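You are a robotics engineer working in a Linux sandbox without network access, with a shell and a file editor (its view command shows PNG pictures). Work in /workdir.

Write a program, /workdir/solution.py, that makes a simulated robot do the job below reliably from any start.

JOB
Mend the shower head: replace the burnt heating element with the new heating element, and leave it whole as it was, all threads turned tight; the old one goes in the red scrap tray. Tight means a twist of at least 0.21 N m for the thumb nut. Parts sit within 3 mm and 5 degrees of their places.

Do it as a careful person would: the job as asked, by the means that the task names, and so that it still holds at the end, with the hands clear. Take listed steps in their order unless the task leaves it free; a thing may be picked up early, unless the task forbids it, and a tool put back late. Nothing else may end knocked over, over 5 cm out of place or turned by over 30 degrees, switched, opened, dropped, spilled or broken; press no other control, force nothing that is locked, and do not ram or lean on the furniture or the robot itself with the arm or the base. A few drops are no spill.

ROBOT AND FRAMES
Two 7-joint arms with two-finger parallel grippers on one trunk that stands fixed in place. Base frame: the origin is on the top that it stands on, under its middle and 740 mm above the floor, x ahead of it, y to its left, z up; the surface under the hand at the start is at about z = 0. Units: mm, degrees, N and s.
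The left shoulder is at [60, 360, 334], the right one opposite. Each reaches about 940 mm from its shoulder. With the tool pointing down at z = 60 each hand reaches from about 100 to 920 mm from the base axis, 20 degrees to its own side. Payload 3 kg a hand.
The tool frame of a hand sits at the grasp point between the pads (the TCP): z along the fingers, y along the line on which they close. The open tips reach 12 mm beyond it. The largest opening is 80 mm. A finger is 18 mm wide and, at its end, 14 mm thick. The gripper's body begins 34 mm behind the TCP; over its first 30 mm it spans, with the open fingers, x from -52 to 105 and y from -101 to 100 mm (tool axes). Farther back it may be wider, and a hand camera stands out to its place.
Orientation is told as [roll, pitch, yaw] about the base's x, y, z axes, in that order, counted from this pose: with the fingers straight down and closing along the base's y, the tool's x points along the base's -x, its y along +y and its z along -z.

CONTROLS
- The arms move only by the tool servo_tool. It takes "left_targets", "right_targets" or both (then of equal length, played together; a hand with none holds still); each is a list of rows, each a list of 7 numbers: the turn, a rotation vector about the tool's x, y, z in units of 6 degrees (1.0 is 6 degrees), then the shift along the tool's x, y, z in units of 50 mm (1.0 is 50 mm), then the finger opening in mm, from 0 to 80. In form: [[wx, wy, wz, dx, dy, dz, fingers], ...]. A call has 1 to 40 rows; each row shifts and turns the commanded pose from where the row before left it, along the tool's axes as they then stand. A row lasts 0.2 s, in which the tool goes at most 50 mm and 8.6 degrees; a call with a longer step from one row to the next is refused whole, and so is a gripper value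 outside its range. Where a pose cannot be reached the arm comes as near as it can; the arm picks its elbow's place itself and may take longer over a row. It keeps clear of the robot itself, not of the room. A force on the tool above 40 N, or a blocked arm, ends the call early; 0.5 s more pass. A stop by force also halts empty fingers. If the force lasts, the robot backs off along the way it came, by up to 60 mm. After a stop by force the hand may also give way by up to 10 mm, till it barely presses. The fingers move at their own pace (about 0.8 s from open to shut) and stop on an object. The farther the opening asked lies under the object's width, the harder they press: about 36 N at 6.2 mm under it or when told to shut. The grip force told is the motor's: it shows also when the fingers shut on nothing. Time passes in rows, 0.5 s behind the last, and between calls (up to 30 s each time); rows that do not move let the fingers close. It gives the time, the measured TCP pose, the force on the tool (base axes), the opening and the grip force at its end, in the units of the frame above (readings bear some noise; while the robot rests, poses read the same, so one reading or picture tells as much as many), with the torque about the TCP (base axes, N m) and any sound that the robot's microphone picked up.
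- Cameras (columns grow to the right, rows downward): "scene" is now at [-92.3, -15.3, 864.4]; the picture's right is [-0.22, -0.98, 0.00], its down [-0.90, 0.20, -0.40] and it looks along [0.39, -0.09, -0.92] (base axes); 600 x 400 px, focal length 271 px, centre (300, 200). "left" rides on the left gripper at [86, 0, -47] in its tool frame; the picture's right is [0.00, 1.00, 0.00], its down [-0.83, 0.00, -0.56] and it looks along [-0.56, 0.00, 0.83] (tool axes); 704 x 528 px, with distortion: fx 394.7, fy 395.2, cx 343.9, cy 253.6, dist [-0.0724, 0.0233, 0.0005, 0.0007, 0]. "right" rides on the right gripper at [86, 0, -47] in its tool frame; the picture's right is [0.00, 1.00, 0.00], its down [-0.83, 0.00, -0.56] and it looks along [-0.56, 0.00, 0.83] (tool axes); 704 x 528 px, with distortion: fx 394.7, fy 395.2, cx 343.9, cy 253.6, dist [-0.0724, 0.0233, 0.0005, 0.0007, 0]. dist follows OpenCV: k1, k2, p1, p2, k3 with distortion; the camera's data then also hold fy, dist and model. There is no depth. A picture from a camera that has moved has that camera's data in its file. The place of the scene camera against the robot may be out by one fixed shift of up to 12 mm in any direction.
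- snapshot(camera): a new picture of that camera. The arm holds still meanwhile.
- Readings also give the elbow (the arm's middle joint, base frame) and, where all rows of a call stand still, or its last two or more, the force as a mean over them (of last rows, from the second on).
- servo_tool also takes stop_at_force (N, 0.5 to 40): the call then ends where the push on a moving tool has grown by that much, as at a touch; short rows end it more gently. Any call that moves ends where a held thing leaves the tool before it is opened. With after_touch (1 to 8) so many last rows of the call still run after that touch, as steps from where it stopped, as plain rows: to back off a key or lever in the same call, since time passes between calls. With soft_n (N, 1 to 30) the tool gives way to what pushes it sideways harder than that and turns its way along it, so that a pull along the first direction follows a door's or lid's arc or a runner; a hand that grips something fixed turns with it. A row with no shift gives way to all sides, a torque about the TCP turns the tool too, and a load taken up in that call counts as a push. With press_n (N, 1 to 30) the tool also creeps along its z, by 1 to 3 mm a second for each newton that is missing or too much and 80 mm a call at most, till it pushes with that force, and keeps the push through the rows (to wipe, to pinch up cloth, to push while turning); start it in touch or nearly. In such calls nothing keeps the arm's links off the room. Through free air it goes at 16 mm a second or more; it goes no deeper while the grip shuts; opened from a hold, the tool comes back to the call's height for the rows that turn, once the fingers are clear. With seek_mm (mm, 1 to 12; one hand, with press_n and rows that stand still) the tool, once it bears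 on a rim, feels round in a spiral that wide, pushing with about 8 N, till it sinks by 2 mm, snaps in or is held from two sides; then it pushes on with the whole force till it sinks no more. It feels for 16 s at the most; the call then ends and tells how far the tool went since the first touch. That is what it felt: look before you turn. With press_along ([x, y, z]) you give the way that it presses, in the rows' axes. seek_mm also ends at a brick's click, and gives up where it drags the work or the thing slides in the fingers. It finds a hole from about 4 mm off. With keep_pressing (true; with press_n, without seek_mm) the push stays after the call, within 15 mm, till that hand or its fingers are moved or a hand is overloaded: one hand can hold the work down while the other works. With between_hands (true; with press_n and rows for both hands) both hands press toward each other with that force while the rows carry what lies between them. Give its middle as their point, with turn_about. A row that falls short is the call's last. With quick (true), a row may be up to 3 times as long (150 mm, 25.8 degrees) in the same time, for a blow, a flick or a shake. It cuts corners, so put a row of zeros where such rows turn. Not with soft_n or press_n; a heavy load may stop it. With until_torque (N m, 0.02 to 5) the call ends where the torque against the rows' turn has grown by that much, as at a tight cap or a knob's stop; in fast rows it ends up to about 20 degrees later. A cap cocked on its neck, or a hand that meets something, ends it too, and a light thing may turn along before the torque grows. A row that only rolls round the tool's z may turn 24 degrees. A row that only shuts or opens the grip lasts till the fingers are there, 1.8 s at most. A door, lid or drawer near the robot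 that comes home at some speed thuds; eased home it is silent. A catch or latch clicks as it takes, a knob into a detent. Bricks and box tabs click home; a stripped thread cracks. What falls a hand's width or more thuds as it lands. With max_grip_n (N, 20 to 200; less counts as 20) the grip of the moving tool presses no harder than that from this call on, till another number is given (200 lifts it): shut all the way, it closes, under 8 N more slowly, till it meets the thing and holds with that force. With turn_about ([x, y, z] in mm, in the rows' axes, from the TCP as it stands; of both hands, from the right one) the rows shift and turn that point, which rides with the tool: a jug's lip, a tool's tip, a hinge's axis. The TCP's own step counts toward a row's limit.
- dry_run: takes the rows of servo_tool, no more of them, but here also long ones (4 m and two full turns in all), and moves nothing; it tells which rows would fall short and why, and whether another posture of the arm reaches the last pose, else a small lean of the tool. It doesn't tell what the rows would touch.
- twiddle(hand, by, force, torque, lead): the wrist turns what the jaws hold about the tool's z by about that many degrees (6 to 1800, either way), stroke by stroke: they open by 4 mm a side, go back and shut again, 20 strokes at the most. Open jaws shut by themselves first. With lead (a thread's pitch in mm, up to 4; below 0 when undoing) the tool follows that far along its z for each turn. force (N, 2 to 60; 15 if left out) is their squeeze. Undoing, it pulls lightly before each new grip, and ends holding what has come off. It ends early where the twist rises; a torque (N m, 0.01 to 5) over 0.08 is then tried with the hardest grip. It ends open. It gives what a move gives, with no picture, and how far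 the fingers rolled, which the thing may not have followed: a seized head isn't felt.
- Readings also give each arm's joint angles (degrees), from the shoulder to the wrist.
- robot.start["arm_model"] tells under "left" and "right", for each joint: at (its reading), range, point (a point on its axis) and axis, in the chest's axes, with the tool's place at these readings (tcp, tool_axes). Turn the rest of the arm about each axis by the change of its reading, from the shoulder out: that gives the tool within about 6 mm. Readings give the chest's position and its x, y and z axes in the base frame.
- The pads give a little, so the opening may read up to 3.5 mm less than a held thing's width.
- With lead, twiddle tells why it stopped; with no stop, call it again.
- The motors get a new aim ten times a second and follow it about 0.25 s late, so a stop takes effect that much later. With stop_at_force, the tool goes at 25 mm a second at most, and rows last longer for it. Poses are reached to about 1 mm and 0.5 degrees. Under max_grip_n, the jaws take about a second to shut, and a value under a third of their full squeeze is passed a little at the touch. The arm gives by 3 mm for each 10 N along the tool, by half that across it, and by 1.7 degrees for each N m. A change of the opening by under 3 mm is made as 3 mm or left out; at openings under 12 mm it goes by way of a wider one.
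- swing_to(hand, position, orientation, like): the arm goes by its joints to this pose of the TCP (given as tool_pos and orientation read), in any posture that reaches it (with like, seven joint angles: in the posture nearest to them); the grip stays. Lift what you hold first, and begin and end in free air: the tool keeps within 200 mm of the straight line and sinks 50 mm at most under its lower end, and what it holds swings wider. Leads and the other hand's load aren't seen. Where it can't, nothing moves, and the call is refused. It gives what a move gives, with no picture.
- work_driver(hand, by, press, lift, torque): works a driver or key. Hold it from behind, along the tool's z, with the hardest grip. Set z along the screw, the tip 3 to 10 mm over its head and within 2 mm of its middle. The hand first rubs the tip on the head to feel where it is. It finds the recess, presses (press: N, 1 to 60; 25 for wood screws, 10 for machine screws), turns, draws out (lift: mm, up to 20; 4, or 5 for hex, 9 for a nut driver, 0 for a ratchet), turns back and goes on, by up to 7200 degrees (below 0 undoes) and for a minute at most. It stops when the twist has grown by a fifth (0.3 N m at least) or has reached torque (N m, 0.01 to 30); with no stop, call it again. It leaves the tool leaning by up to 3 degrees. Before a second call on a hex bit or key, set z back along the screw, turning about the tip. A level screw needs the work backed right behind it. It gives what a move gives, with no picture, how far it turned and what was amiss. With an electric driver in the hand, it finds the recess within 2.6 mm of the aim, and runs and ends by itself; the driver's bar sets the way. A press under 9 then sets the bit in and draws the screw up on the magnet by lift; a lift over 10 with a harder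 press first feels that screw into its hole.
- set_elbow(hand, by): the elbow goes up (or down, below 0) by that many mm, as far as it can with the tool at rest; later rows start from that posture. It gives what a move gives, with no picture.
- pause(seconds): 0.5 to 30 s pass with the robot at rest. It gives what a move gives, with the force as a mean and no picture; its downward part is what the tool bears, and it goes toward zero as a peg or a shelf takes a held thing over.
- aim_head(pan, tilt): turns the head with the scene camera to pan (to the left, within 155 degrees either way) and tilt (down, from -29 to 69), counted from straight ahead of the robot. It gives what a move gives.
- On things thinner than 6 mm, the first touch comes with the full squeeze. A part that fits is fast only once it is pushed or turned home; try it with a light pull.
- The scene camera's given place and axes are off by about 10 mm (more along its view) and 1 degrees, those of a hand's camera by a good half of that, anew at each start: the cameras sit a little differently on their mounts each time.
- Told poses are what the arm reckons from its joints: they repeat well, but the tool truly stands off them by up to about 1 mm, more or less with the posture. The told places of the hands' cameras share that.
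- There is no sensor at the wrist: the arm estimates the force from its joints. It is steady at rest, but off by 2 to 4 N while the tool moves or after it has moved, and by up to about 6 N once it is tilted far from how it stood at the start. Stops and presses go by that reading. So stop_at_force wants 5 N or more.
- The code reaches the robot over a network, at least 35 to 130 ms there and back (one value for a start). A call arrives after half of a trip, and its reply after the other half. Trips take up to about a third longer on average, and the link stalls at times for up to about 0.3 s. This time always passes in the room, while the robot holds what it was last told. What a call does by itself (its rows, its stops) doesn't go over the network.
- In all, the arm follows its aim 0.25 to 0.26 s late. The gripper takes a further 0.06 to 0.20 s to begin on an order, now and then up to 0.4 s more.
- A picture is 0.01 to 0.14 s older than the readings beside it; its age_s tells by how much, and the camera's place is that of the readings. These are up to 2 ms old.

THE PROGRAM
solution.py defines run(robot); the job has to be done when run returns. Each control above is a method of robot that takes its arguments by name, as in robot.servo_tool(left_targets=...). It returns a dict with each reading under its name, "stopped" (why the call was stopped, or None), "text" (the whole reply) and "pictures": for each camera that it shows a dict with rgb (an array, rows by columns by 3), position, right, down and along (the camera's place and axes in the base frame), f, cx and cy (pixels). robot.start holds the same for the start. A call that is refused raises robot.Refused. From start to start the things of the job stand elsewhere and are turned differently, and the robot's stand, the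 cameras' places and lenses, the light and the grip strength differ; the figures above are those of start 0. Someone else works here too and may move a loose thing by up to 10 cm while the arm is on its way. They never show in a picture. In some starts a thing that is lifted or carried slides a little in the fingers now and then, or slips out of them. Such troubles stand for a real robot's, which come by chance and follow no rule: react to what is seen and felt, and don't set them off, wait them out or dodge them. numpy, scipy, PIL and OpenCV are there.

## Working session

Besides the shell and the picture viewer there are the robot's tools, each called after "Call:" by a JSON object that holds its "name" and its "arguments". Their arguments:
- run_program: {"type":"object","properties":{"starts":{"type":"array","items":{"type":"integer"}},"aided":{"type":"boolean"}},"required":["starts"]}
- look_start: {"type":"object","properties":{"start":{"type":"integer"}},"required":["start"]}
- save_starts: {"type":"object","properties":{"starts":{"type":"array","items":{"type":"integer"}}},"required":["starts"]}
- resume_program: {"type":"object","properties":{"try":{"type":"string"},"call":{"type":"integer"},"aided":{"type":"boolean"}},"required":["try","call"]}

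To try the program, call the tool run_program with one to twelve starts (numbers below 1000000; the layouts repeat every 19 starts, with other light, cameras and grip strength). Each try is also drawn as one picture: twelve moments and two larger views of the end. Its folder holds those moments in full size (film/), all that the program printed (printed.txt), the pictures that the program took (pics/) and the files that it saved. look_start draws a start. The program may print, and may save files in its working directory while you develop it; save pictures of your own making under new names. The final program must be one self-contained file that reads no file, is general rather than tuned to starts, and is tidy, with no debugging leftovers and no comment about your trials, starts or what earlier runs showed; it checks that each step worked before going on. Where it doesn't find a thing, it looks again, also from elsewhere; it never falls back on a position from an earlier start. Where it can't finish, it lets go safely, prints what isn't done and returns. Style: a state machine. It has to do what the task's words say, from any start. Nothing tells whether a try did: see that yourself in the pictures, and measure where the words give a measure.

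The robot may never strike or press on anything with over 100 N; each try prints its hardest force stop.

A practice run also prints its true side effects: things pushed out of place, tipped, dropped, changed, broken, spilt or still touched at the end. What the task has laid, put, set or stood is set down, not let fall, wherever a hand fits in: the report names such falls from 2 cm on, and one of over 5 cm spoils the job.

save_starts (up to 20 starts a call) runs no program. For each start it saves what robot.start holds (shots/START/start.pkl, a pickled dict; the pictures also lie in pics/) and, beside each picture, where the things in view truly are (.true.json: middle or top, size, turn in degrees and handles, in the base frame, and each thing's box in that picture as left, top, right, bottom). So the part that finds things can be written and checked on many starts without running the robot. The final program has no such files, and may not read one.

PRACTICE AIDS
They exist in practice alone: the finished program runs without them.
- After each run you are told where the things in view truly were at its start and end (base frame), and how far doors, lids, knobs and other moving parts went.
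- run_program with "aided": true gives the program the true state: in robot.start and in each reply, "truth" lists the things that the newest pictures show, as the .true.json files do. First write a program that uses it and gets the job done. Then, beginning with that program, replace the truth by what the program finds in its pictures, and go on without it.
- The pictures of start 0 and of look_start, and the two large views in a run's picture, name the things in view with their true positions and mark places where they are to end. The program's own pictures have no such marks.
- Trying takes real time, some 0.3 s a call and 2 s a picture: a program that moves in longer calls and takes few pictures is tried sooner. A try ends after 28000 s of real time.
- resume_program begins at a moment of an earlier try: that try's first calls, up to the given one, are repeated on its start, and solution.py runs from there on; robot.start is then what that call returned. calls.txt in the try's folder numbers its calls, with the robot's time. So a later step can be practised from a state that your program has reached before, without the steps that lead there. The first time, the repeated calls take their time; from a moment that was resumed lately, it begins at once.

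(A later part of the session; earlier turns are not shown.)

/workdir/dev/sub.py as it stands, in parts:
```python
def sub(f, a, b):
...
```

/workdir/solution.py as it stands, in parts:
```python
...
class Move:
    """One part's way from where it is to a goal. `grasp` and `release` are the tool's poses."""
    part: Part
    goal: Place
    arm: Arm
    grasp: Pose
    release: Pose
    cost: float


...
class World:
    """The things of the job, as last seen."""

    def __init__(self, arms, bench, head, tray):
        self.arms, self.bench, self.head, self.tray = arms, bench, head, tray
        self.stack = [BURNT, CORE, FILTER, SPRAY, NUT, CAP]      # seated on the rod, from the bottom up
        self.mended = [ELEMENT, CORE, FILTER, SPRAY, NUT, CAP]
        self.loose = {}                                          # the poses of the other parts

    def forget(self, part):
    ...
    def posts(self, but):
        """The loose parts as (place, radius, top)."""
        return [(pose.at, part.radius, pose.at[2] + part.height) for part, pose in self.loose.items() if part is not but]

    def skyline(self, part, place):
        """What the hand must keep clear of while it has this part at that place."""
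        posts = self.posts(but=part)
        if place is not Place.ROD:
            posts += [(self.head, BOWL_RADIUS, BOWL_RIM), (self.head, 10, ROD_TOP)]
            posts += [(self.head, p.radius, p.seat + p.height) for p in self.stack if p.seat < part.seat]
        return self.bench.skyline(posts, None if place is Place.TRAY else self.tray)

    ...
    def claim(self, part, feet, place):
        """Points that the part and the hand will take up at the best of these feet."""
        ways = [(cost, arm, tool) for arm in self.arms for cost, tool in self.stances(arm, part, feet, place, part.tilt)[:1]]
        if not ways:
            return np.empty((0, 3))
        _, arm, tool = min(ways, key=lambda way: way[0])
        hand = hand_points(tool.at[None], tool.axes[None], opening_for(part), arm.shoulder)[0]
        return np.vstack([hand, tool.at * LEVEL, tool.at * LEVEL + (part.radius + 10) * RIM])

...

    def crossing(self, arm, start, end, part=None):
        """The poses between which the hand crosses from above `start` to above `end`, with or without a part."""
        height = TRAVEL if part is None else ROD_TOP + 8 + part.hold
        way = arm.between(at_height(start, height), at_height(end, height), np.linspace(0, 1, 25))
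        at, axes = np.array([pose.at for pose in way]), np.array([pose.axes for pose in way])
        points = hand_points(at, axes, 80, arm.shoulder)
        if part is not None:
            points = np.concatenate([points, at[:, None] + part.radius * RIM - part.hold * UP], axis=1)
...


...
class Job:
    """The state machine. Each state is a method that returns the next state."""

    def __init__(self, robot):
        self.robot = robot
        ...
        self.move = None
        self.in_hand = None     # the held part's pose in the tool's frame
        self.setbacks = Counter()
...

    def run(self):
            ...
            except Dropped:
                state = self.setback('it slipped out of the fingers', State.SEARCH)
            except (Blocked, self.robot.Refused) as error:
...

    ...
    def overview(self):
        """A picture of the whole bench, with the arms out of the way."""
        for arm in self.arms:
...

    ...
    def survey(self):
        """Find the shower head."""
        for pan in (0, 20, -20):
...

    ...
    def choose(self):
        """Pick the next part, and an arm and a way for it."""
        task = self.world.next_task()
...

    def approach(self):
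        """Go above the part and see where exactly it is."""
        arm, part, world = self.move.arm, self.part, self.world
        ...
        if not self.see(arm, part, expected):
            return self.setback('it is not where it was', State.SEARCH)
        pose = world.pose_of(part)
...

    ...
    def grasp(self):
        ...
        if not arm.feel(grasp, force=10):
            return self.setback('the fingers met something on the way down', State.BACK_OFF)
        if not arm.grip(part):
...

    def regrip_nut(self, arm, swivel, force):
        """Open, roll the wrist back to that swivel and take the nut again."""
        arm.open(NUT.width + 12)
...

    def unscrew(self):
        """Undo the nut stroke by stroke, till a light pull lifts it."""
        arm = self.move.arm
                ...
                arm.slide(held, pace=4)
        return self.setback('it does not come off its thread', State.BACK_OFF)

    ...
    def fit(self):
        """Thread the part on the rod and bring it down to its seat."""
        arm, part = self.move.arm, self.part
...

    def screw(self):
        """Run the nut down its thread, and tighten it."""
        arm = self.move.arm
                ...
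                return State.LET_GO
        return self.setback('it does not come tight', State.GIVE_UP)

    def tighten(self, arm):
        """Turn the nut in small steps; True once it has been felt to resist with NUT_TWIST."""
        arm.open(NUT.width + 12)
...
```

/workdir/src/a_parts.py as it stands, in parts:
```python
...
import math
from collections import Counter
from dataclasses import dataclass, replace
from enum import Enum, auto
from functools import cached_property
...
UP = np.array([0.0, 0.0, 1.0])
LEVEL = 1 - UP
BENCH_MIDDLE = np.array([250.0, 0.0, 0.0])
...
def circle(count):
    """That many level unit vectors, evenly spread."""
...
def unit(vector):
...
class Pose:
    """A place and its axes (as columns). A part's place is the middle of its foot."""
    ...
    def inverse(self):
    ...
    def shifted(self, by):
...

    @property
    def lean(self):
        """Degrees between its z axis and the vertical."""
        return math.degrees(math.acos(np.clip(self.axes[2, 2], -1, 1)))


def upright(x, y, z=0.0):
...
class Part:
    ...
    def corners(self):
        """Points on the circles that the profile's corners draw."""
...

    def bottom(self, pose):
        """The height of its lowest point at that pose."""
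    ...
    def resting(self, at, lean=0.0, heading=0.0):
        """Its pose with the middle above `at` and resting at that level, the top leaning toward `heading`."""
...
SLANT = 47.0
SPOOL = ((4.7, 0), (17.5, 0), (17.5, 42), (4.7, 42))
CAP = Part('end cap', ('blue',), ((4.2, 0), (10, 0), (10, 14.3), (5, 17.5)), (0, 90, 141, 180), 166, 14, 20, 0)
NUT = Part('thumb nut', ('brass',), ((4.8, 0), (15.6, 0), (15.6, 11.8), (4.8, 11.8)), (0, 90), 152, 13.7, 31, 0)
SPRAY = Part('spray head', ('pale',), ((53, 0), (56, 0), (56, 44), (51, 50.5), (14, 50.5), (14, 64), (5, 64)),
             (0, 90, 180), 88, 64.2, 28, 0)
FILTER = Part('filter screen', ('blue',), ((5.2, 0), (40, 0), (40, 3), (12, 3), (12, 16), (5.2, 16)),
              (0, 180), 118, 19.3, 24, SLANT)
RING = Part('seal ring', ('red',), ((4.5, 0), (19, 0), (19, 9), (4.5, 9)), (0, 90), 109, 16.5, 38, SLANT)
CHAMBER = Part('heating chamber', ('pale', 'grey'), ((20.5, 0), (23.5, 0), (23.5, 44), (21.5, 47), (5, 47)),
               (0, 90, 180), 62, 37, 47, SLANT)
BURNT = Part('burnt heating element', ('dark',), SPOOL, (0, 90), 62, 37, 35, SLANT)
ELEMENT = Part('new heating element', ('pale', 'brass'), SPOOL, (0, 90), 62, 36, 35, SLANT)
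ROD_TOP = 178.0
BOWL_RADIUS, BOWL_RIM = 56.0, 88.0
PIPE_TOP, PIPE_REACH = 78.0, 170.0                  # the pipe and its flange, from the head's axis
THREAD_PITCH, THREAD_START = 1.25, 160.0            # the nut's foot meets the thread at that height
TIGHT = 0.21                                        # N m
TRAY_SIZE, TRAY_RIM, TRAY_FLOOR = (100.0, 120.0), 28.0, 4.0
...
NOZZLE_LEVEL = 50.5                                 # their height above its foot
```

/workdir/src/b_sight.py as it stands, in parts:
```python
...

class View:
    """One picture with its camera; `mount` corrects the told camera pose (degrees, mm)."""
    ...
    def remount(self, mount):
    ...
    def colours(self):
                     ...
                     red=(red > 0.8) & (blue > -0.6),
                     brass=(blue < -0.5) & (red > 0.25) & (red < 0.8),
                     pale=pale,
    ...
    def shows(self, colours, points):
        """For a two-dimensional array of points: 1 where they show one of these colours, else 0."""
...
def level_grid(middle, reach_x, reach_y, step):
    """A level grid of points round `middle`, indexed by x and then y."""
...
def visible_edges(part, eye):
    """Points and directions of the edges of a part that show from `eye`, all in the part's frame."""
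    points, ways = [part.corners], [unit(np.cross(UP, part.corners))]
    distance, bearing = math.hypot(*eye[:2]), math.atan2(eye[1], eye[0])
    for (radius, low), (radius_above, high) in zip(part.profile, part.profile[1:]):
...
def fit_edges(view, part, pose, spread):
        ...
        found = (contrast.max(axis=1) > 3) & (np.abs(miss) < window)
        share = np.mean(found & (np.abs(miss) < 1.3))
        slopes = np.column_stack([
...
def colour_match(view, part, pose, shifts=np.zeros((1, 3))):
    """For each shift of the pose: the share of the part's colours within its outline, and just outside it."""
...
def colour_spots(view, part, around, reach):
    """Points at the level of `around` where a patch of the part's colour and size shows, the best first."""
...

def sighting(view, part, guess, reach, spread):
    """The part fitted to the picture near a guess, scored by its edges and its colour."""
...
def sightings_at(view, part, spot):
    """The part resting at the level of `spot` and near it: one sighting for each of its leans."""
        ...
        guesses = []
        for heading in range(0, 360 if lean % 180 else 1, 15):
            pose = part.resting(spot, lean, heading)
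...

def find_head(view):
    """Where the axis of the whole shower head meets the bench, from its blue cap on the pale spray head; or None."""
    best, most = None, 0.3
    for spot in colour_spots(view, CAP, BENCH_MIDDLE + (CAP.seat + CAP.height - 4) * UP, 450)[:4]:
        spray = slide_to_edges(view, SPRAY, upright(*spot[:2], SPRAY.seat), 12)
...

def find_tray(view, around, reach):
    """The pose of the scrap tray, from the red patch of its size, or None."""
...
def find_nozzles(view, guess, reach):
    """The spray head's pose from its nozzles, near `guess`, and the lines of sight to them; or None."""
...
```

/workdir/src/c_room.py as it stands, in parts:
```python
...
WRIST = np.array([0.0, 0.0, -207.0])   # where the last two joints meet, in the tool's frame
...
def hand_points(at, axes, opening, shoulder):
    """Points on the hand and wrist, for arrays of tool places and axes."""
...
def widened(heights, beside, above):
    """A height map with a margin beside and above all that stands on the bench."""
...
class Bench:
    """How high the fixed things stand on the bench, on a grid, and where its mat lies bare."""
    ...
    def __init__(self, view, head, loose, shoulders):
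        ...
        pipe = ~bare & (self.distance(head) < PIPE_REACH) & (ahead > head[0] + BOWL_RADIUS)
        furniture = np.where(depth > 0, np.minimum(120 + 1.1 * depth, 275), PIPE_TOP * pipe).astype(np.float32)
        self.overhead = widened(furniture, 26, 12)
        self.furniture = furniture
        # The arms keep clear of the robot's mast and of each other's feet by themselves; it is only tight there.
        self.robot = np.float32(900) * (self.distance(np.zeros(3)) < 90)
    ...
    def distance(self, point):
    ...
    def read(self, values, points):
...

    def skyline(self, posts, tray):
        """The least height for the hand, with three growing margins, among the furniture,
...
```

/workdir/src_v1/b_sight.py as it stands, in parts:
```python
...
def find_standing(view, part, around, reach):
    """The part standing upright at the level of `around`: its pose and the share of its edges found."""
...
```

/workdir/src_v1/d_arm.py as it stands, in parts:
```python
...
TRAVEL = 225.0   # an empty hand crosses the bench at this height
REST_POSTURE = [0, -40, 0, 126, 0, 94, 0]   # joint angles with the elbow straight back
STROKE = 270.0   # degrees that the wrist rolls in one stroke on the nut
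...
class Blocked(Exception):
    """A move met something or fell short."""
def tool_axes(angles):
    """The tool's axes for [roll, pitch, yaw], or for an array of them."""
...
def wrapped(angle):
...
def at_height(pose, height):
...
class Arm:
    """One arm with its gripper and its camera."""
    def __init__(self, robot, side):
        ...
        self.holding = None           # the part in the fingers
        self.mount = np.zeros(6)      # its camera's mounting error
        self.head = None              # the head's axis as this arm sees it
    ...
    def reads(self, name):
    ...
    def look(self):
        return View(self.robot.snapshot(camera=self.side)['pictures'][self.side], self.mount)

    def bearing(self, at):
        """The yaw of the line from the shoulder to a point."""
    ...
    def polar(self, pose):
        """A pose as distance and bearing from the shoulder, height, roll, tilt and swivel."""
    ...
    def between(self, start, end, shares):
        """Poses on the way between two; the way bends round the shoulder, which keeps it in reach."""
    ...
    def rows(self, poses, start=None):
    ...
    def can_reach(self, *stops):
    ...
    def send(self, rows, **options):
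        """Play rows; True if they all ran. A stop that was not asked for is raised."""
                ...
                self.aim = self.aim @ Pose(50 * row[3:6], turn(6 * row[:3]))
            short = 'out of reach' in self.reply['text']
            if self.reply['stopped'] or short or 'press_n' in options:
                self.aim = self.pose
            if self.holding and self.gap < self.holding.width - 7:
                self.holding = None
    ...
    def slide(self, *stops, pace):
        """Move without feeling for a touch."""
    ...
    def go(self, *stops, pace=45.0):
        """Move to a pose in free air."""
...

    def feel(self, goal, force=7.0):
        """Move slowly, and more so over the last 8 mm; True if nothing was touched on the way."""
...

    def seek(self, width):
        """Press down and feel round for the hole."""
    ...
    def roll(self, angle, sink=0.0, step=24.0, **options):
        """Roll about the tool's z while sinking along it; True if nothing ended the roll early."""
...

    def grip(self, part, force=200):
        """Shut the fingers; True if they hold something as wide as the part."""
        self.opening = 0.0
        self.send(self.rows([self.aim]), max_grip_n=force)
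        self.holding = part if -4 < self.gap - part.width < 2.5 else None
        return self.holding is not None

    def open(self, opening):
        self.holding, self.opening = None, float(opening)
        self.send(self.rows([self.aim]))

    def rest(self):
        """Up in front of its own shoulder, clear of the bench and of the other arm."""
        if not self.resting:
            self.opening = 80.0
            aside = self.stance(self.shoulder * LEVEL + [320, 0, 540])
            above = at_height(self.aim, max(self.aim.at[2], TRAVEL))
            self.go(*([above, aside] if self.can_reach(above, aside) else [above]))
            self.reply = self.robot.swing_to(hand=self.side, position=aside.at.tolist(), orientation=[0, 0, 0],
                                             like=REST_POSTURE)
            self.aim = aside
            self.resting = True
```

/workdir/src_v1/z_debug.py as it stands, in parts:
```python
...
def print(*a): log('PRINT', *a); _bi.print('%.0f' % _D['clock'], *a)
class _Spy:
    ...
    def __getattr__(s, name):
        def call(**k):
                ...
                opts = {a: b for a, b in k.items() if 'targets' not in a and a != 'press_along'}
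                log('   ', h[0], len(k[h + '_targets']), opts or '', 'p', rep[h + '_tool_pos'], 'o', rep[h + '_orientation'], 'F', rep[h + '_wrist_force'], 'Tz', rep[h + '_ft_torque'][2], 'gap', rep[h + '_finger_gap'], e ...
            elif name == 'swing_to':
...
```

View /workdir/view/a.png

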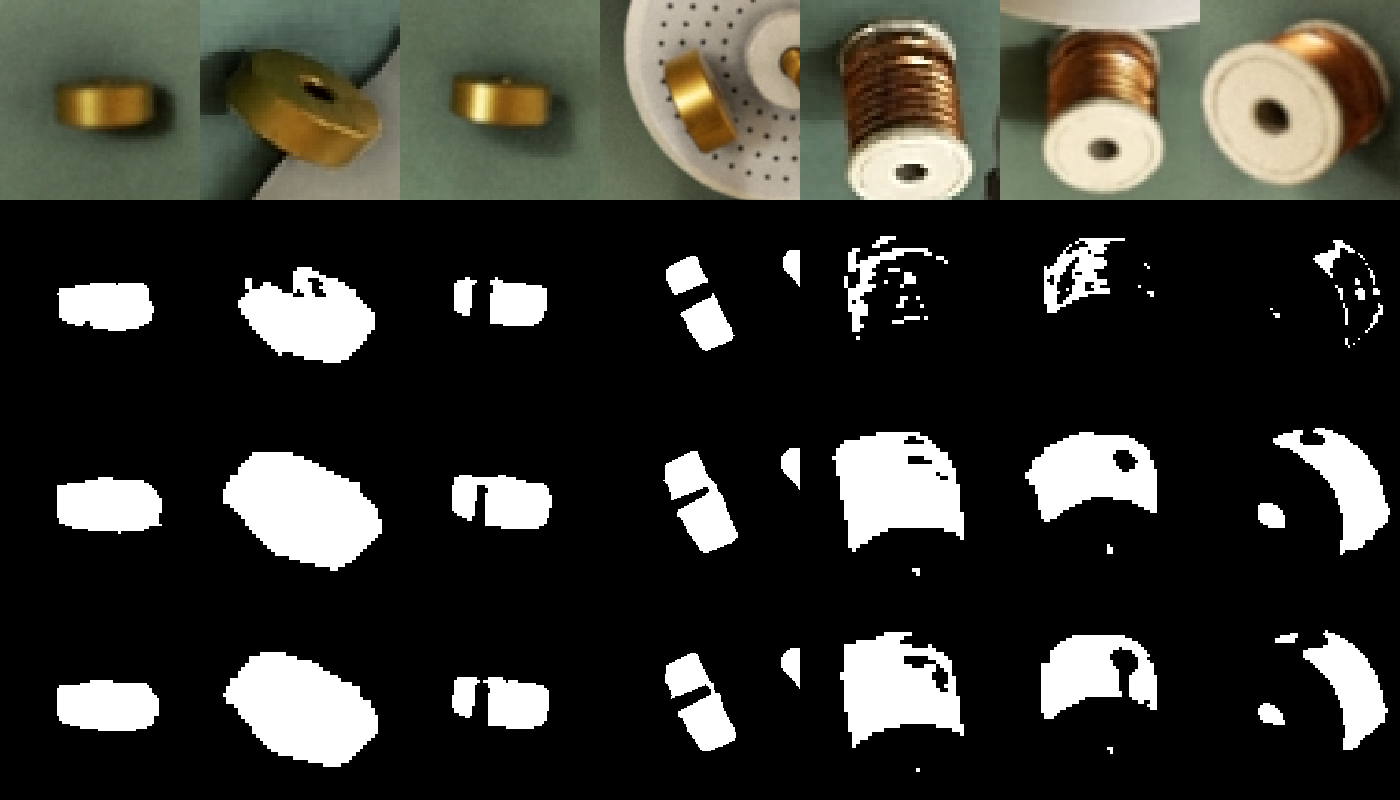

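```bash
cd /workdir; python - <<'E'
exec(open('dev/sub.py').read())
sub('src/a_parts.py',"(10, 14.3), (5, 17.5))","(10, 14.3), (0, 17.8))")
sub('src/a_parts.py',"""    def bottom(self, pose):""","""    @property
    def reversible(self):
        return 180 not in self.leans

    def bottom(self, pose):""")
f='src/b_sight.py'
sub(f,"brass=(blue < -0.5) & (red > 0.25) & (red < 0.8),","brass=(red - blue > 0.6) & (blue < -0.25),")
sub(f,"""    points, ways = [part.corners], [unit(np.cross(UP, part.corners))]
""","""    circles = part.corners[np.any(part.corners * LEVEL, axis=1)]
    points, ways = [circles], [unit(np.cross(UP, circles))]
""")
sub(f,"share = np.mean(found & (np.abs(miss) < 1.3))","share = np.sum(found & (np.abs(miss) < 1.3)) / (len(found) + 25)   # a few edges fit by chance")
sub(f,"""        for heading in range(0, 360 if lean % 180 else 1, 15):""","""        for heading in range(0, 180 if part.reversible else 360, 15) if lean % 180 else [0]:""")
sub(f,"""def find_head(view):""",'''def sightings_on_rod(view, part, head):
    """The part threaded on the rod, or caught on it, at the heights that match its colour best."""
    seated = upright(*head[:2], part.seat)
    rises = np.arange(0, ROD_TOP - part.seat + 1, 3)[:, None] * UP
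    for rise in rises[np.argsort(-np.subtract(*colour_match(view, part, seated, rises)))[:6]]:
        yield sighting(view, part, seated.shifted(rise), 3, (2, 2, 3, 3, 3, 0))


def find_head(view):''')
sub(f,"best, most = None, 0.3\n","best, most = None, 0.25\n")

f='src/c_room.py'
sub(f,'''        furniture = np.where(depth > 0, np.minimum(120 + 1.1 * depth, 275), PIPE_TOP * pipe).astype(np.float32)
        self.overhead = widened(furniture, 26, 12)
        self.furniture = furniture
''','''        self.furniture = np.where(depth > 0, np.minimum(120 + 1.1 * depth, 275), PIPE_TOP * pipe).astype(np.float32)
''')
s=open(f).read(); a=s.index('    def skyline(self')
s=s[:a]+'''    def is_open(self, point):
        """Whether a loose part can be there."""
        return self.read(self.furniture + self.robot, point) == 0

    def skyline(self, posts, tray, level):
        """The least height for the hand, with three growing margins, among what stands higher than `level`:
        the furniture, the tray and posts given as (place, radius, top)."""
        heights = self.furniture
        for at, radius, top in posts:
            heights = np.maximum(heights, np.float32(top) * (self.distance(at) < radius + 1))
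        if tray is not None:
            over = np.all(np.abs(tray.inverse()(self.GRID)[..., :2]) < np.array(TRAY_SIZE) / 2, axis=2)
            heights = np.maximum(heights, np.float32(TRAY_RIM) * over)
        heights = heights * (heights > level + 1)
        return widened(heights, 4, 3), widened(heights, 12, 6), widened(heights, 26, 12)

    def crowding(self, skyline, points):
        """For each set of hand points: 0 with room to spare, more in a narrow place, infinite where it touches."""
        touches, *tight = (np.any(points[..., 2] < self.read(heights, points) + 0.5, axis=-1)
                           for heights in (*skyline, self.robot))
        return np.where(touches, np.inf, np.sum(tight, axis=0))

    def headroom(self, skyline, points):
        """How far these points must be raised to pass over everything."""
        return np.max(self.read(skyline[-1], points) - points[..., 2])

'''
open(f,'w').write(s)

f='src/d_arm.py'
sub(f,'''        self.mount = np.zeros(6)      # its''','''        self.snapped = False          # a snap has been heard since the fingers last shut
        self.mount = np.zeros(6)      # its''')
sub(f,'''            short = 'out of reach' in self.reply['text']
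''','''            self.snapped |= any('heard' in line and 'snap' in line for line in self.reply['text'].splitlines())
            short = 'out of reach' in self.reply['text']
''')
sub(f,"self.gap < self.holding.width - 7:","self.gap < self.holding.width - 8:")
s=open(f).read(); a=s.index('    def feel(self'); b=s.index('    def seek(')
s=s[:a]+'''    def feel(self, goal, force=6.0, step=2.0):
        """Move in short steps till something is touched; returns how far above the goal the tool ended."""
        count = math.ceil(math.dist(goal.at, self.aim.at) / step + 1e-6)
        self.send(self.rows(self.between(self.aim, goal, np.arange(1, count + 1) / count)), stop_at_force=force)
        return self.pose.at[2] - goal.at[2]

'''+s[b:]
a=s.index('    def grip(self')
s=s[:a]+'''    def grip(self, part, force=200):
        """Shut the fingers on the part."""
        self.opening, self.snapped = 0.0, False
        self.send(self.rows([self.aim]), max_grip_n=force)
        if not -6 < self.gap - part.width < 2.5:
            raise Blocked(f'the fingers shut to {self.gap:.0f} mm')
        self.holding = part

    def open(self, opening):
        self.holding, self.opening = None, float(opening)
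        self.send(self.rows([self.aim]))

    def rest(self):
        """Up in front of its own shoulder, clear of the bench and of the other arm."""
        if self.resting:
            return
        aside = self.stance(self.shoulder * LEVEL + [320, 0, 540])
        if self.aim.at[2] < TRAVEL - 10:
            self.go(at_height(self.aim, TRAVEL))
        self.opening = 80.0
        for stops in ([aside], [at_height(self.aim, 400), aside], [at_height(self.aim, 300)]):
            if self.can_reach(*stops):
                self.go(*stops)
                break
        self.reply = self.robot.swing_to(hand=self.side, position=aside.at.tolist(), orientation=[0, 0, 0],
                                         like=REST_POSTURE)
        self.aim, self.resting = aside, True
'''
open(f,'w').write(s)
sub('src/a_parts.py',"from collections import Counter\n","from collections import Counter\nfrom copy import copy\n")
E
cat > src/e_plan.py <<'E'


# --------------------------------------------------------------------------- what is where, and how to move it

TILTS = (0.0, 18.0, 32.0, SLANT, -15.0, -25.0)   # the hand's tilts on the bench, in the order of preference
RIGHTING = ((-25.0, 50.0), (50.0, -25.0))        # from one to the other turns a part far enough to tip on to its next face
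SEEN = 0.62                                      # the least score of a sighting


class Place(Enum):
    BENCH = auto()
    TRAY = auto()
    ROD = auto()
    ON_SPRAY_HEAD = auto()


@dataclass
class Move:
    """One part's way from where it is to a goal. `grasp` and `release` are the tool's poses."""
    part: Part
    goal: Place
    arm: Arm
    grasp: Pose
    release: Pose
    in_hand: Pose   # the part's pose in the tool's frame
    cost: float

    @property
    def put(self):
        """The part's pose when it is let go."""
        return self.release @ self.in_hand


def opening_for(part):
    return part.width + 17


def stands(pose):
    return pose.lean < 45


def grasp_point(part, pose, tilt):
    """Where the fingers take the part: high enough for their tips to clear what it rests on."""
    point = pose(part.hold * UP) if stands(pose) else pose(part.middle) + 5 * UP
    tips = 12 * math.cos(math.radians(tilt)) + 9 * abs(math.sin(math.radians(tilt)))
    return point + max(0, part.bottom(pose) + tips + 1.5 - point[2]) * UP


def alike(tool, other, apart):
    """Whether two tool poses put both ends of the gripper's body within that many mm of each other."""
    ends = [[0, -100, -80], [0, 100, -80]]
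    return np.linalg.norm(tool(ends) - other(ends), axis=1).max() < apart


def distinct(stances, apart, most):
    """The first few of these (cost, tool pose) that are not alike."""
    chosen = []
    for cost, tool in stances:
        if not any(alike(tool, other, apart) for _, other in chosen):
            chosen.append((cost, tool))
        if len(chosen) == most:
            break
    return chosen


class World:
    """The things of the job, as last seen."""
    MENDED = (ELEMENT, CHAMBER, RING, FILTER, SPRAY, NUT, CAP)

    def __init__(self, arms, bench, head, tray):
        self.arms, self.bench, self.head, self.tray = arms, bench, head, tray
        self.stack = (BURNT, *self.MENDED[1:])   # seated on the rod, from the bottom up
        self.loose = {}                          # the poses of the other parts

    def forget(self, part):
        self.stack = tuple(other for other in self.stack if other is not part)
        self.loose.pop(part, None)

    def missing(self):
        return [part for part in (BURNT, *self.MENDED) if part not in self.stack and part not in self.loose]

    def pose_of(self, part):
        return upright(*self.head[:2], part.seat) if part in self.stack else self.loose[part]

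    def place_of(self, at):
        if math.dist(at[:2], self.head[:2]) < 12:
            return Place.ROD
        if math.dist(at[:2], self.head[:2]) < SPRAY.radius and at[2] > SPRAY.seat:
            return Place.ON_SPRAY_HEAD
        inside = np.all(np.abs(self.tray.inverse()(at)[:2]) < np.array(TRAY_SIZE) / 2)
        return Place.TRAY if inside else Place.BENCH

    def find(self, view, part, head, around, reach):
        """Sightings of the part near a point: on the bench, in the tray, on the spray head or on the rod."""
        levels = [(around * LEVEL, reach)]
        if math.dist(around[:2], head[:2]) < reach:
            yield from sightings_on_rod(view, part, head)
            levels += [(head + (SPRAY.seat + NOZZLE_LEVEL) * UP, SPRAY.radius)] * (SPRAY in self.stack)
        others = [(pose(other.middle), other.radius) for other, pose in self.loose.items() if other is not part]
        for middle, radius in levels:
            spots = [spot - part.middle for spot in colour_spots(view, part, middle + part.middle, radius)]
            for spot in [spot for spot in spots if self.can_lie_at(spot, others)][:3]:
                yield from sightings_at(view, part, spot + TRAY_FLOOR * UP * (self.place_of(spot) is Place.TRAY))

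    def can_lie_at(self, spot, others):
        if self.place_of(spot) is Place.ON_SPRAY_HEAD:
            return math.dist(spot[:2], self.head[:2]) > NUT.radius + 5
        taken = any(math.dist(spot[:2], at[:2]) < radius for at, radius in [*others, (self.head, BOWL_RADIUS)])
        return self.bench.is_open(spot) and not taken

    def next_to_fit(self):
        return next((part for part in self.MENDED if part not in self.stack), None)

    def tasks(self):
        """(part, goal) for what can be done next, the most pressing first. None is left when the job is done."""
        def home(part):
            return Place.TRAY if part is BURNT else Place.BENCH

        tasks = [(part, home(part)) for part, pose in self.loose.items()
                 if self.place_of(pose(part.middle)) is not home(part) or not (stands(pose) or part is BURNT)]
        if BURNT in self.stack:
            return [*tasks, (self.stack[-1], home(self.stack[-1]))]
        part = self.next_to_fit()
        if part is None:
            return tasks
        if part not in dict(tasks):
            tasks.append((part, Place.ROD))
        near = sorted(self.loose, key=lambda other: math.dist(self.loose[other].at, self.loose[part].at))
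        return tasks + [(other, Place.BENCH) for other in near[1:] if other is not BURNT
                        and math.dist(self.loose[other].at, self.loose[part].at) < other.radius + 130]

    def posts(self, but):
        """The loose parts as (place, radius, top)."""
        return [(pose(part.middle), np.linalg.norm((pose(part.corners) - pose(part.middle)) * LEVEL, axis=1).max(),
                 pose(part.corners)[:, 2].max()) for part, pose in self.loose.items() if part is not but]

    def skyline(self, part, place=Place.BENCH):
        """What the hand must keep clear of while it has this part at that place."""
        posts = self.posts(but=part)
        if place is not Place.ROD:
            posts += [(self.head, BOWL_RADIUS, BOWL_RIM), (self.head, 8, ROD_TOP)]
            posts += [(self.head, radius, other.seat + height) for other in self.stack if other is not part
                      for radius, height in other.profile[2:]]
        level = SPRAY.seat + NOZZLE_LEVEL if place is Place.ON_SPRAY_HEAD else 0
        return self.bench.skyline(posts, None if place is Place.TRAY else self.tray, level)

    def stances(self, arm, part, skyline, points, tilt, yaws=None):
        """(cost, tool pose) for the tool at any of these points and yaws, the cheapest first."""
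        if yaws is None:
            swivels = np.tile(np.arange(-135.0, 136, 15 if len(points) > 1 else 5), (len(points), 1))
        else:
            swivels = wrapped(np.array(yaws) - arm.bearing(points)[:, None])
        at, swivels = np.repeat(points, swivels.shape[1], axis=0), swivels.ravel()
        axes = tool_axes(np.column_stack([0 * swivels, tilt + 0 * swivels, arm.bearing(at) + swivels]))
        stretch = np.linalg.norm((at + axes @ WRIST - arm.shoulder) * LEVEL, axis=1)
        cost = 0.6 * np.abs(swivels) + 3 * np.maximum(np.abs(stretch - 540) - 150, 0)
        cost += np.linalg.norm((at - self.head) * LEVEL, axis=1)
        within = (stretch > 300) & (stretch < 760) & (np.linalg.norm((at - arm.shoulder) * LEVEL, axis=1) > 200)
        order = [index for index in np.argsort(cost) if within[index] and abs(swivels[index]) < 150]
        stances = []
        for first in range(0, len(order), 200):
            some = order[first:first + 200]
            crowding = self.bench.crowding(skyline, hand_points(at[some], axes[some], opening_for(part), arm.shoulder))
            stances += [(cost[i] + 150 * c, Pose(at[i], axes[i])) for i, c in zip(some, crowding) if c < np.inf]
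            if np.sum(crowding == 0) > 60:
                break
        return sorted(stances, key=lambda stance: stance[0])

    def grasps(self, arm, part, skyline, pose, tilts):
        """Stances for taking the part at the first of two tilts. A leaning part is taken across its axis,
        and so that a change to the second tilt raises its top."""
        yaws = None
        if 45 < pose.lean < 170:
            heading = math.degrees(math.atan2(pose.axes[1, 2], pose.axes[0, 2]))
            either_way = part.reversible or tilts[0] == tilts[1]
            yaws = [heading, heading + 180] if either_way else [heading + 180 * (tilts[1] > tilts[0])]
        return self.stances(arm, part, skyline, grasp_point(part, pose, tilts[0])[None], tilts[0], yaws)

    def claim(self, part, feet, place=Place.BENCH):
        """Points that the part and the hand will take up at the best of these feet."""
        skyline = self.skyline(part, place)
        ways = [(cost, arm, tool) for arm in self.arms
                for cost, tool in self.stances(arm, part, skyline, feet + part.hold * UP, part.tilt)[:1]]
        if not ways:
            return np.empty((0, 3))
        _, arm, tool = min(ways, key=lambda way: way[0])
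        hand = hand_points(tool.at[None], tool.axes[None], opening_for(part), arm.shoulder)[0]
        return np.vstack([hand, tool.at * LEVEL, tool.at * LEVEL + (part.radius + 10) * circle(12)])

    def free_places(self, part, claimed):
        """Bare places on the mat where the part stands clear of all that is there now and of the claimed points."""
        feet = level_grid(BENCH_MIDDLE, 200, 720, 20).reshape(-1, 3)
        feet = feet[self.bench.read(self.bench.elbow_room, feet) > part.radius + 22]
        others = [(self.head, 95), (self.tray.at, 60), *(post[:2] for post in self.posts(but=None)),
                  *((point, -10) for point in claimed[claimed[:, 2] < part.height + 15])]
        for at, radius in others:
            feet = feet[np.linalg.norm((feet - at) * LEVEL, axis=1) > radius + part.radius + 45]
        return feet

    def parking_places(self, part):
        """Free places for the part: first those that leave room for the parts that are to be moved after it,
        which are harder to place, and then all."""
        later, claimed = copy(self), [np.empty((0, 3))]
        if BURNT in self.stack:
            later.stack = ()
        waiting = later.next_to_fit()
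        if waiting in self.loose and waiting is not part:
            claimed.append(later.claim(waiting, self.loose[waiting].at[None]))
        for other in self.stack if BURNT in self.stack else ():
            if other is BURNT and part is not BURNT:
                claimed.append(later.claim(BURNT, self.tray(TRAY_FLOOR * UP)[None], Place.TRAY))
            elif other is not part:
                claimed.append(later.claim(other, later.free_places(other, np.vstack(claimed))))
            later.stack += (other,)
        return [self.free_places(part, np.vstack(claimed[:count])) for count in (len(claimed), 2, 1)]

    def feet_at(self, part, goal):
        if goal is Place.BENCH:
            return self.parking_places(part)
        return [(self.head + part.seat * UP if goal is Place.ROD else self.tray(TRAY_FLOOR * UP))[None]]

    def releases(self, arm, part, skyline, feet, in_hand, tilt):
        """Stances at that tilt that bring the held part to rest on any of these feet."""
        held = Pose(np.zeros(3), tool_axes([0, tilt, 0])) @ in_hand
        return self.stances(arm, part, skyline, feet + max(-part.bottom(held), 13) * UP, tilt)

    def tilts_for(self, part, pose, goal):
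        """Pairs of tilts, at the grasp and at the release, that bring the part to its goal."""
        if not stands(pose) and goal is not Place.TRAY:
            return RIGHTING
        at_rod = Place.ROD in (self.place_of(pose(part.middle)), goal)
        return [(tilt, tilt) for tilt in ([part.tilt] if at_rod else TILTS)]

    def ways(self, part, pose, goal, pairs, most):
        """Moves of the part from that pose to a goal with any of these pairs of tilts, the best first."""
        here, there = self.skyline(part, self.place_of(pose(part.middle))), self.skyline(part, goal)
        for feet in self.feet_at(part, goal):
            for tilts in pairs:
                moves = []
                for arm in self.arms:
                    grasps = distinct(self.grasps(arm, part, here, pose, tilts), 22, 10)
                    if grasps:
                        releases = self.releases(arm, part, there, feet, grasps[0][1].inverse() @ pose, tilts[1])
                        moves += [Move(part, goal, arm, grasp, release, grasp.inverse() @ pose, first + second)
                                  for second, release in distinct(releases, 45, most) for first, grasp in grasps]
                yield from sorted(moves, key=lambda move: move.cost)

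    def moves(self, part, goal):
        """Ways to bring the part to its goal; then ways to a place from which the hand can get on with it."""
        pose = self.pose_of(part)
        if stands(pose):
            pose = upright(*(pose(part.hold * UP) - part.hold * UP))
        elif part.width < 1.9 * part.radius:
            return   # overturned, it is too wide for the fingers
        onward = self.tilts_for(part, pose, goal)
        yield from self.ways(part, pose, goal, onward, 5)
        if self.place_of(pose.at) is not Place.ROD:
            skyline = self.skyline(part)
            for move in self.ways(part, pose, Place.BENCH, [(tilt, tilt) for tilt in TILTS], 20):
                if any(cost < 450 for arm in self.arms for tilts in onward
                       for cost, _ in self.grasps(arm, part, skyline, move.put, tilts)[:1]):
                    yield move

    def crossing(self, arm, skyline, start, end, load=np.empty((0, 3))):
        """The poses between which the hand crosses from above `start` to above `end`, with points that it carries."""
        height = min(start.at[2], end.at[2]) + 30 if len(load) else TRAVEL
        way = arm.between(at_height(start, height), at_height(end, height), np.linspace(0, 1, 30))
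        at, axes = np.array([pose.at for pose in way]), np.array([pose.axes for pose in way])
        points = [hand_points(at, axes, 65, arm.shoulder), at[:, None] + load @ axes.transpose(0, 2, 1)]
        height += max(0, self.bench.headroom(skyline, np.concatenate(points, axis=1)))
        return [at_height(start, max(height, start.at[2])), at_height(end, max(height, end.at[2]))]

    def carrying(self, move, skyline, start):
        """The crossing of a move, from `start` on."""
        load = move.in_hand(np.vstack([move.part.corners, np.zeros(3)]))
        return self.crossing(move.arm, skyline, start, move.release, load)
E
cat > src/f_job.py <<'E'


# --------------------------------------------------------------------------- the job

HOVER = 75.0          # the hand looks at a part from this far above its grasp
NUT_GRIP = 28.0       # N; the jaws slip round the nut before they can harm its thread
NUT_TWIST = 0.33      # N m, with a margin over TIGHT for the error of the reading
PATIENCE = 12         # moves and searches for one part, or setbacks in all, before the job is given up


class State(Enum):
    SURVEY = auto()
    CALIBRATE = auto()
    MAP = auto()
    LOOK_ROUND = auto()
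    SEARCH = auto()
    CHOOSE = auto()
    APPROACH = auto()
    GRASP = auto()
    UNSCREW = auto()
    CARRY = auto()
    SET_DOWN = auto()
    FIT = auto()
    SCREW = auto()
    PRESS = auto()
    LET_GO = auto()
    BACK_OFF = auto()
    FINISH = auto()
    GIVE_UP = auto()
    END = auto()


class Job:
    """The state machine. Each state is a method that returns the next state."""

    def __init__(self, robot):
        self.robot = robot
        self.arms = [Arm(robot, 'left'), Arm(robot, 'right')]
        self.scene_mount = np.zeros(6)
        self.rough_head = None
        self.world = None
        self.move = None            # the move under way
        self.barred = []            # (arm, tool pose) at which an arm has been blocked
        self.efforts = Counter()    # moves and searches for each part
        self.troubles = []

    def run(self):
        state = State.SURVEY
        while state is not State.END:
            try:
                state = getattr(self, state.name.lower())()
            except Dropped:
                state = self.setback('it slipped out of the fingers', State.BACK_OFF)
            except (Blocked, self.robot.Refused) as error:
                if self.move:
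                    arm = self.move.arm
                    self.barred.append((arm, self.move.release if arm.holding else self.move.grasp))
                state = self.setback(error, State.BACK_OFF)

    def setback(self, what, then):
        self.troubles.append(f'{self.move.part.name}: {what}' if self.move else str(what))
        print(self.troubles[-1])
        return then if len(self.troubles) <= PATIENCE else State.GIVE_UP

    def rest(self):
        for arm in self.arms:
            arm.rest()

    def overview(self):
        """A picture of the whole bench, with the arms out of the way."""
        self.rest()
        return View(self.robot.snapshot(camera='scene')['pictures']['scene'], self.scene_mount)

    def survey(self):
        """Find the shower head."""
        self.scene_mount = np.zeros(6)
        self.robot.aim_head(pan=(0, 20, -20)[len(self.troubles) % 3], tilt=65)
        self.rough_head = find_head(self.overview())
        if self.rough_head is None:
            return self.setback('the shower head is not to be seen', State.SURVEY)
        return State.CALIBRATE

    def calibrate(self):
        """Let each hand's camera measure the spray head from several sides."""
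        for arm in self.arms:
            self.rest()
            arm.mount, arm.head, sightings = np.zeros(6), None, []
            guess = upright(*self.rough_head[:2], SPRAY.seat)
            for tilt, swivel in ((0, -125), (SLANT, -35), (SLANT, 35), (0, 125), (0, 60), (SLANT, 0), (0, -60)):
                stance = arm.stance(guess.at * LEVEL + (TRAVEL + 10) * UP, tilt, swivel)
                if len(sightings) < 4 and arm.can_reach(stance):
                    arm.go(stance)
                    view = arm.look()
                    found = find_nozzles(view, guess, 15 if sightings else 39)
                    if found:
                        sightings.append((view, *found))
                        guess = upright(*found[0].at[:2], SPRAY.seat)
            if len(sightings) >= 2:
                arm.mount, arm.head = calibrate(sightings)
        if all(arm.head is None for arm in self.arms):
            return self.setback('the hands cannot make out the spray head', State.SURVEY)
        return State.MAP

    def map(self):
        """Find the tray, the new element and the free room on the bench."""
        arms = [arm for arm in self.arms if arm.head is not None]
        head = np.mean([arm.head for arm in arms], axis=0)
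        view = self.overview()
        self.scene_mount[3:] = (head - self.rough_head) @ view.told.axes
        view.remount(self.scene_mount)
        tray = find_tray(view, BENCH_MIDDLE, 600)
        if tray is None:
            return self.setback('the scrap tray is not to be seen', State.SURVEY)
        element = find_standing(view, ELEMENT, 600)
        loose = [(tray.at, 70)] + ([(element.at, ELEMENT.radius)] if element else [])
        self.world = World(arms, Bench(view, head, loose, [arm.shoulder for arm in self.arms]), head, tray)
        if element:
            self.world.loose[ELEMENT] = element
        return State.CHOOSE

    def look_round(self):
        """See whether the tray and the loose parts are still where they were."""
        self.move = None
        view, world = self.overview(), self.world
        world.tray = find_tray(view, BENCH_MIDDLE, 600) or world.tray
        for part, pose in list(world.loose.items()):
            if is_bare(view, pose(part.middle), part.radius + 8):
                print(f'The {part.name} has been moved.')
                world.forget(part)
        return State.CHOOSE

    def search(self):
        """Look for a missing part with a hand's camera: where the scene camera shows its colour, at the head,
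        and then all over the bench."""
        world, part = self.world, self.world.missing()[0]
        self.efforts[part] += 1
        hints = [spot for spot in colour_spots(self.overview(), part, BENCH_MIDDLE + part.middle, 650)
                 if world.can_lie_at(spot, [post[:2] for post in world.posts(but=part)])]
        skyline = world.skyline(part)
        for spot in [*hints[:2], world.head, *level_grid(BENCH_MIDDLE, 120, 500, 240).reshape(-1, 3)]:
            for arm, stops in world.vantages(skyline, spot):
                for other in self.arms:
                    if other is not arm:
                        other.rest()
                if arm.can_reach(*stops):
                    arm.go(*stops)
                    pose = best_pose(world.find(arm.look(), part, arm.head, spot, 220))
                    if pose:
                        world.loose[part] = pose
                        return State.CHOOSE
                    break
        return self.setback(f'the {part.name} is not to be found', State.GIVE_UP)

    def choose(self):
        """Pick the next part, and an arm and a way for it."""
        self.move = None
        self.rest()
        world = self.world
        if max(self.efforts.values(), default=0) > PATIENCE:
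            return self.setback(f'the {self.efforts.most_common(1)[0][0].name} does not go to its place', State.GIVE_UP)
        if world.missing():
            return State.SEARCH
        tasks = world.tasks()
        if not tasks:
            return State.FINISH
        for part, goal in tasks:
            self.move = self.first_in_reach(part, world.moves(part, goal))
            if self.move:
                self.efforts[part] += 1
                return State.APPROACH
        then = State.LOOK_ROUND if self.barred else State.GIVE_UP
        self.barred = []
        return self.setback(f'no hand can get at the {tasks[0][0].name}', then)

    def first_in_reach(self, part, moves):
        """The first of these moves that the arm can make from where it is, or None."""
        world, barred = self.world, list(self.barred)
        skyline = world.skyline(part)
        for move in moves:
            arm = move.arm
            ends = [move.release] if arm.holding else [move.grasp, move.release]
            if any(other is arm and alike(end, tool, 15) for other, tool in barred for end in ends):
                continue
            there = [] if arm.holding else [*world.crossing(arm, skyline, arm.aim, move.grasp), move.grasp]
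            if arm.can_reach(*there, *world.carrying(move, skyline, [arm.aim, *there][-1]), move.release):
                return move
            barred.append((arm, move.grasp if there and not arm.can_reach(*there) else move.release))
        return None

    def see(self, arm, part, expected):
        """The part's pose at or near the one expected, or None."""
        view = arm.look()
        spread = (1, 1, 2, 1, 1, 0) if self.world.place_of(expected.at) is Place.ROD else (3, 3, 0, 0, 0, 10)
        there = sighting(view, part, expected, 3 * spread[0], spread)
        return best_pose([replace(there, score=there.score + 0.1), *self.world.find(view, part, arm.head, expected.at, 110)])

    def approach(self):
        """Go above the part and see where exactly it is."""
        move, world = self.move, self.world
        arm, part = move.arm, move.part
        arm.opening = opening_for(part)
        expected = world.pose_of(part)
        if part in world.stack:
            move.grasp = move.grasp.shifted(arm.head - world.head)
        hover = move.grasp.shifted(HOVER * UP)
        arm.go(*world.crossing(arm, world.skyline(part), arm.aim, hover), hover)
        if part in world.stack:
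            return State.GRASP
        pose = self.see(arm, part, expected)
        world.forget(part)
        if pose is None:
            return self.setback('it is not where it was', State.LOOK_ROUND)
        world.loose[part] = pose
        if stands(pose) and stands(expected):
            change = upright(*(pose(part.hold * UP) - expected(part.hold * UP)))
        else:
            change = pose @ expected.inverse()
        if not alike(change @ move.grasp, move.grasp, 8 if stands(pose) else 15) or change.lean > 10:
            return State.CHOOSE
        move.grasp = change @ move.grasp
        return State.GRASP

    def grasp(self):
        arm, part, grasp = self.move.arm, self.move.part, self.move.grasp
        if arm.feel(grasp.shifted(10 * UP), force=10, step=4) > 3 or arm.feel(grasp, force=10) > 3:
            raise Blocked('the fingers met something on the way down')
        arm.grip(part)
        self.world.forget(part)
        on_thread = part is NUT and self.world.place_of(grasp.at) is Place.ROD
        return State.UNSCREW if on_thread else State.CARRY

    def regrip_nut(self, arm, swivel, force):
        """Open, roll the wrist back to that swivel and take the nut again."""
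        arm.open(NUT.width + 12)
        arm.roll(arm.polar(arm.aim)[5] - swivel)
        height = np.clip(arm.aim.at[2], NUT.seat + NUT.hold, THREAD_START + NUT.hold)
        arm.go(arm.stance(arm.head * LEVEL + height * UP, 0, swivel))
        arm.grip(NUT, force)
        arm.head = arm.head + 0.3 * (arm.pose.at - arm.head) * LEVEL   # the nut draws the jaws to the true axis

    def unscrew(self):
        """Undo the nut stroke by stroke, till a light pull lifts it."""
        arm = self.move.arm
        for _ in range(16):
            self.regrip_nut(arm, -STROKE / 2, 200)
            arm.roll(-STROKE, sink=-THREAD_PITCH * STROKE / 360)
            if arm.aim.at[2] - NUT.hold > THREAD_START - 1:
                held = arm.aim
                if arm.feel(held.shifted(6 * UP), force=9) > -2 and not arm.reply['stopped']:
                    return State.CARRY
                arm.slide(held, pace=4)
        raise Blocked('it does not come off its thread')

    def carry(self):
        """Lift the part clear and bring it over its goal."""
        move, arm = self.move, self.move.arm
        if move.goal is Place.ROD:
            move.release = move.release.shifted(arm.head - self.world.head)
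        arm.slide(arm.aim.shifted(12 * UP), pace=4)
        on_rod = self.world.place_of(arm.aim.at) is Place.ROD
        start = Pose(arm.aim.at, move.grasp.axes) if move.part is NUT and on_rod else arm.aim
        above, over = self.world.carrying(move, self.world.skyline(move.part), start)
        arm.go(Pose(above.at, arm.aim.axes), above, pace=25)
        arm.go(over, pace=35)
        return State.FIT if move.goal is Place.ROD else State.SET_DOWN

    def set_down(self):
        """Lower the part till it touches."""
        arm, release = self.move.arm, self.move.release
        if arm.feel(release.shifted(15 * UP), force=8, step=4) > 3:
            raise Blocked('something is in the way')
        arm.feel(release.shifted(-12 * UP))
        return State.LET_GO

    def fit(self):
        """Thread the part on the rod and bring it down to its seat."""
        arm, part = self.move.arm, self.move.part
        seat = THREAD_START if part is NUT else part.seat
        home = self.move.release.shifted((seat - part.seat) * UP)
        arm.go(home.shifted((ROD_TOP + 8 - seat) * UP), pace=10)
        for width in (4, 4, 4, 7, 7, 7):
            if arm.feel(home.shifted(-8 * UP)) < 8 + 6:
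                return {NUT: State.SCREW, CAP: State.PRESS}.get(part, State.LET_GO)
            stuck = arm.pose.at[2]
            arm.seek(width)
            if arm.pose.at[2] < stuck - 3:
                home = home.shifted(0.7 * (arm.pose.at - home.at) * LEVEL)
            arm.slide(at_height(home, arm.pose.at[2] + 2), pace=3)
        arm.go(home.shifted((ROD_TOP + 12 - seat) * UP), pace=10)
        raise Blocked('it does not go down the rod')

    def screw(self):
        """Run the nut down its thread, and tighten it."""
        arm = self.move.arm
        for _ in range(16):
            self.regrip_nut(arm, STROKE / 2, NUT_GRIP)
            ran_on = arm.roll(STROKE, sink=THREAD_PITCH * STROKE / 360, until_torque=0.35)
            if (not ran_on or arm.aim.at[2] < NUT.seat + NUT.hold) and self.tighten(arm):
                return State.LET_GO
        raise Blocked('it does not come tight')

    def tighten(self, arm):
        """Turn the nut in small steps; True once it has been felt to resist with NUT_TWIST."""
        arm.open(NUT.width + 12)
        arm.roll(arm.polar(arm.aim)[5] - 60)
        arm.roll(15, step=5)
        idle = arm.reads('ft_torque')[2]     # the wrist's own drag in this direction
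        arm.grip(NUT, NUT_GRIP)
        for _ in range(20):
            arm.roll(3)
            if arm.reads('ft_torque')[2] - idle > NUT_TWIST:
                return True
        return False

    def press(self):
        """Press the cap, harder each time, till it snaps on."""
        arm = self.move.arm
        touch = arm.pose
        for force in (16, 24, 33):
            if not arm.snapped:
                arm.slide(touch.shifted(UP), pace=3)
                arm.feel(touch.shifted(-14 * UP), force=force, step=0.7)
        if not arm.snapped:
            raise Blocked('it does not snap on')
        return State.LET_GO

    def let_go(self):
        """Open, rise, and see that the part is where it was put."""
        move, world = self.move, self.world
        arm, part = move.arm, move.part
        arm.open(opening_for(part))
        arm.go(arm.aim.shifted(HOVER * UP), pace=20)
        pose = self.see(arm, part, settled(part, move.put, move.put.at[2] if move.goal is Place.ROD else
                                           TRAY_FLOOR * (move.goal is Place.TRAY)))
        if pose is None:
            return self.setback('it is not where it was put', State.LOOK_ROUND)
        if move.goal is Place.ROD and math.dist(pose.at, move.put.at) < 4 and pose.lean < 5:
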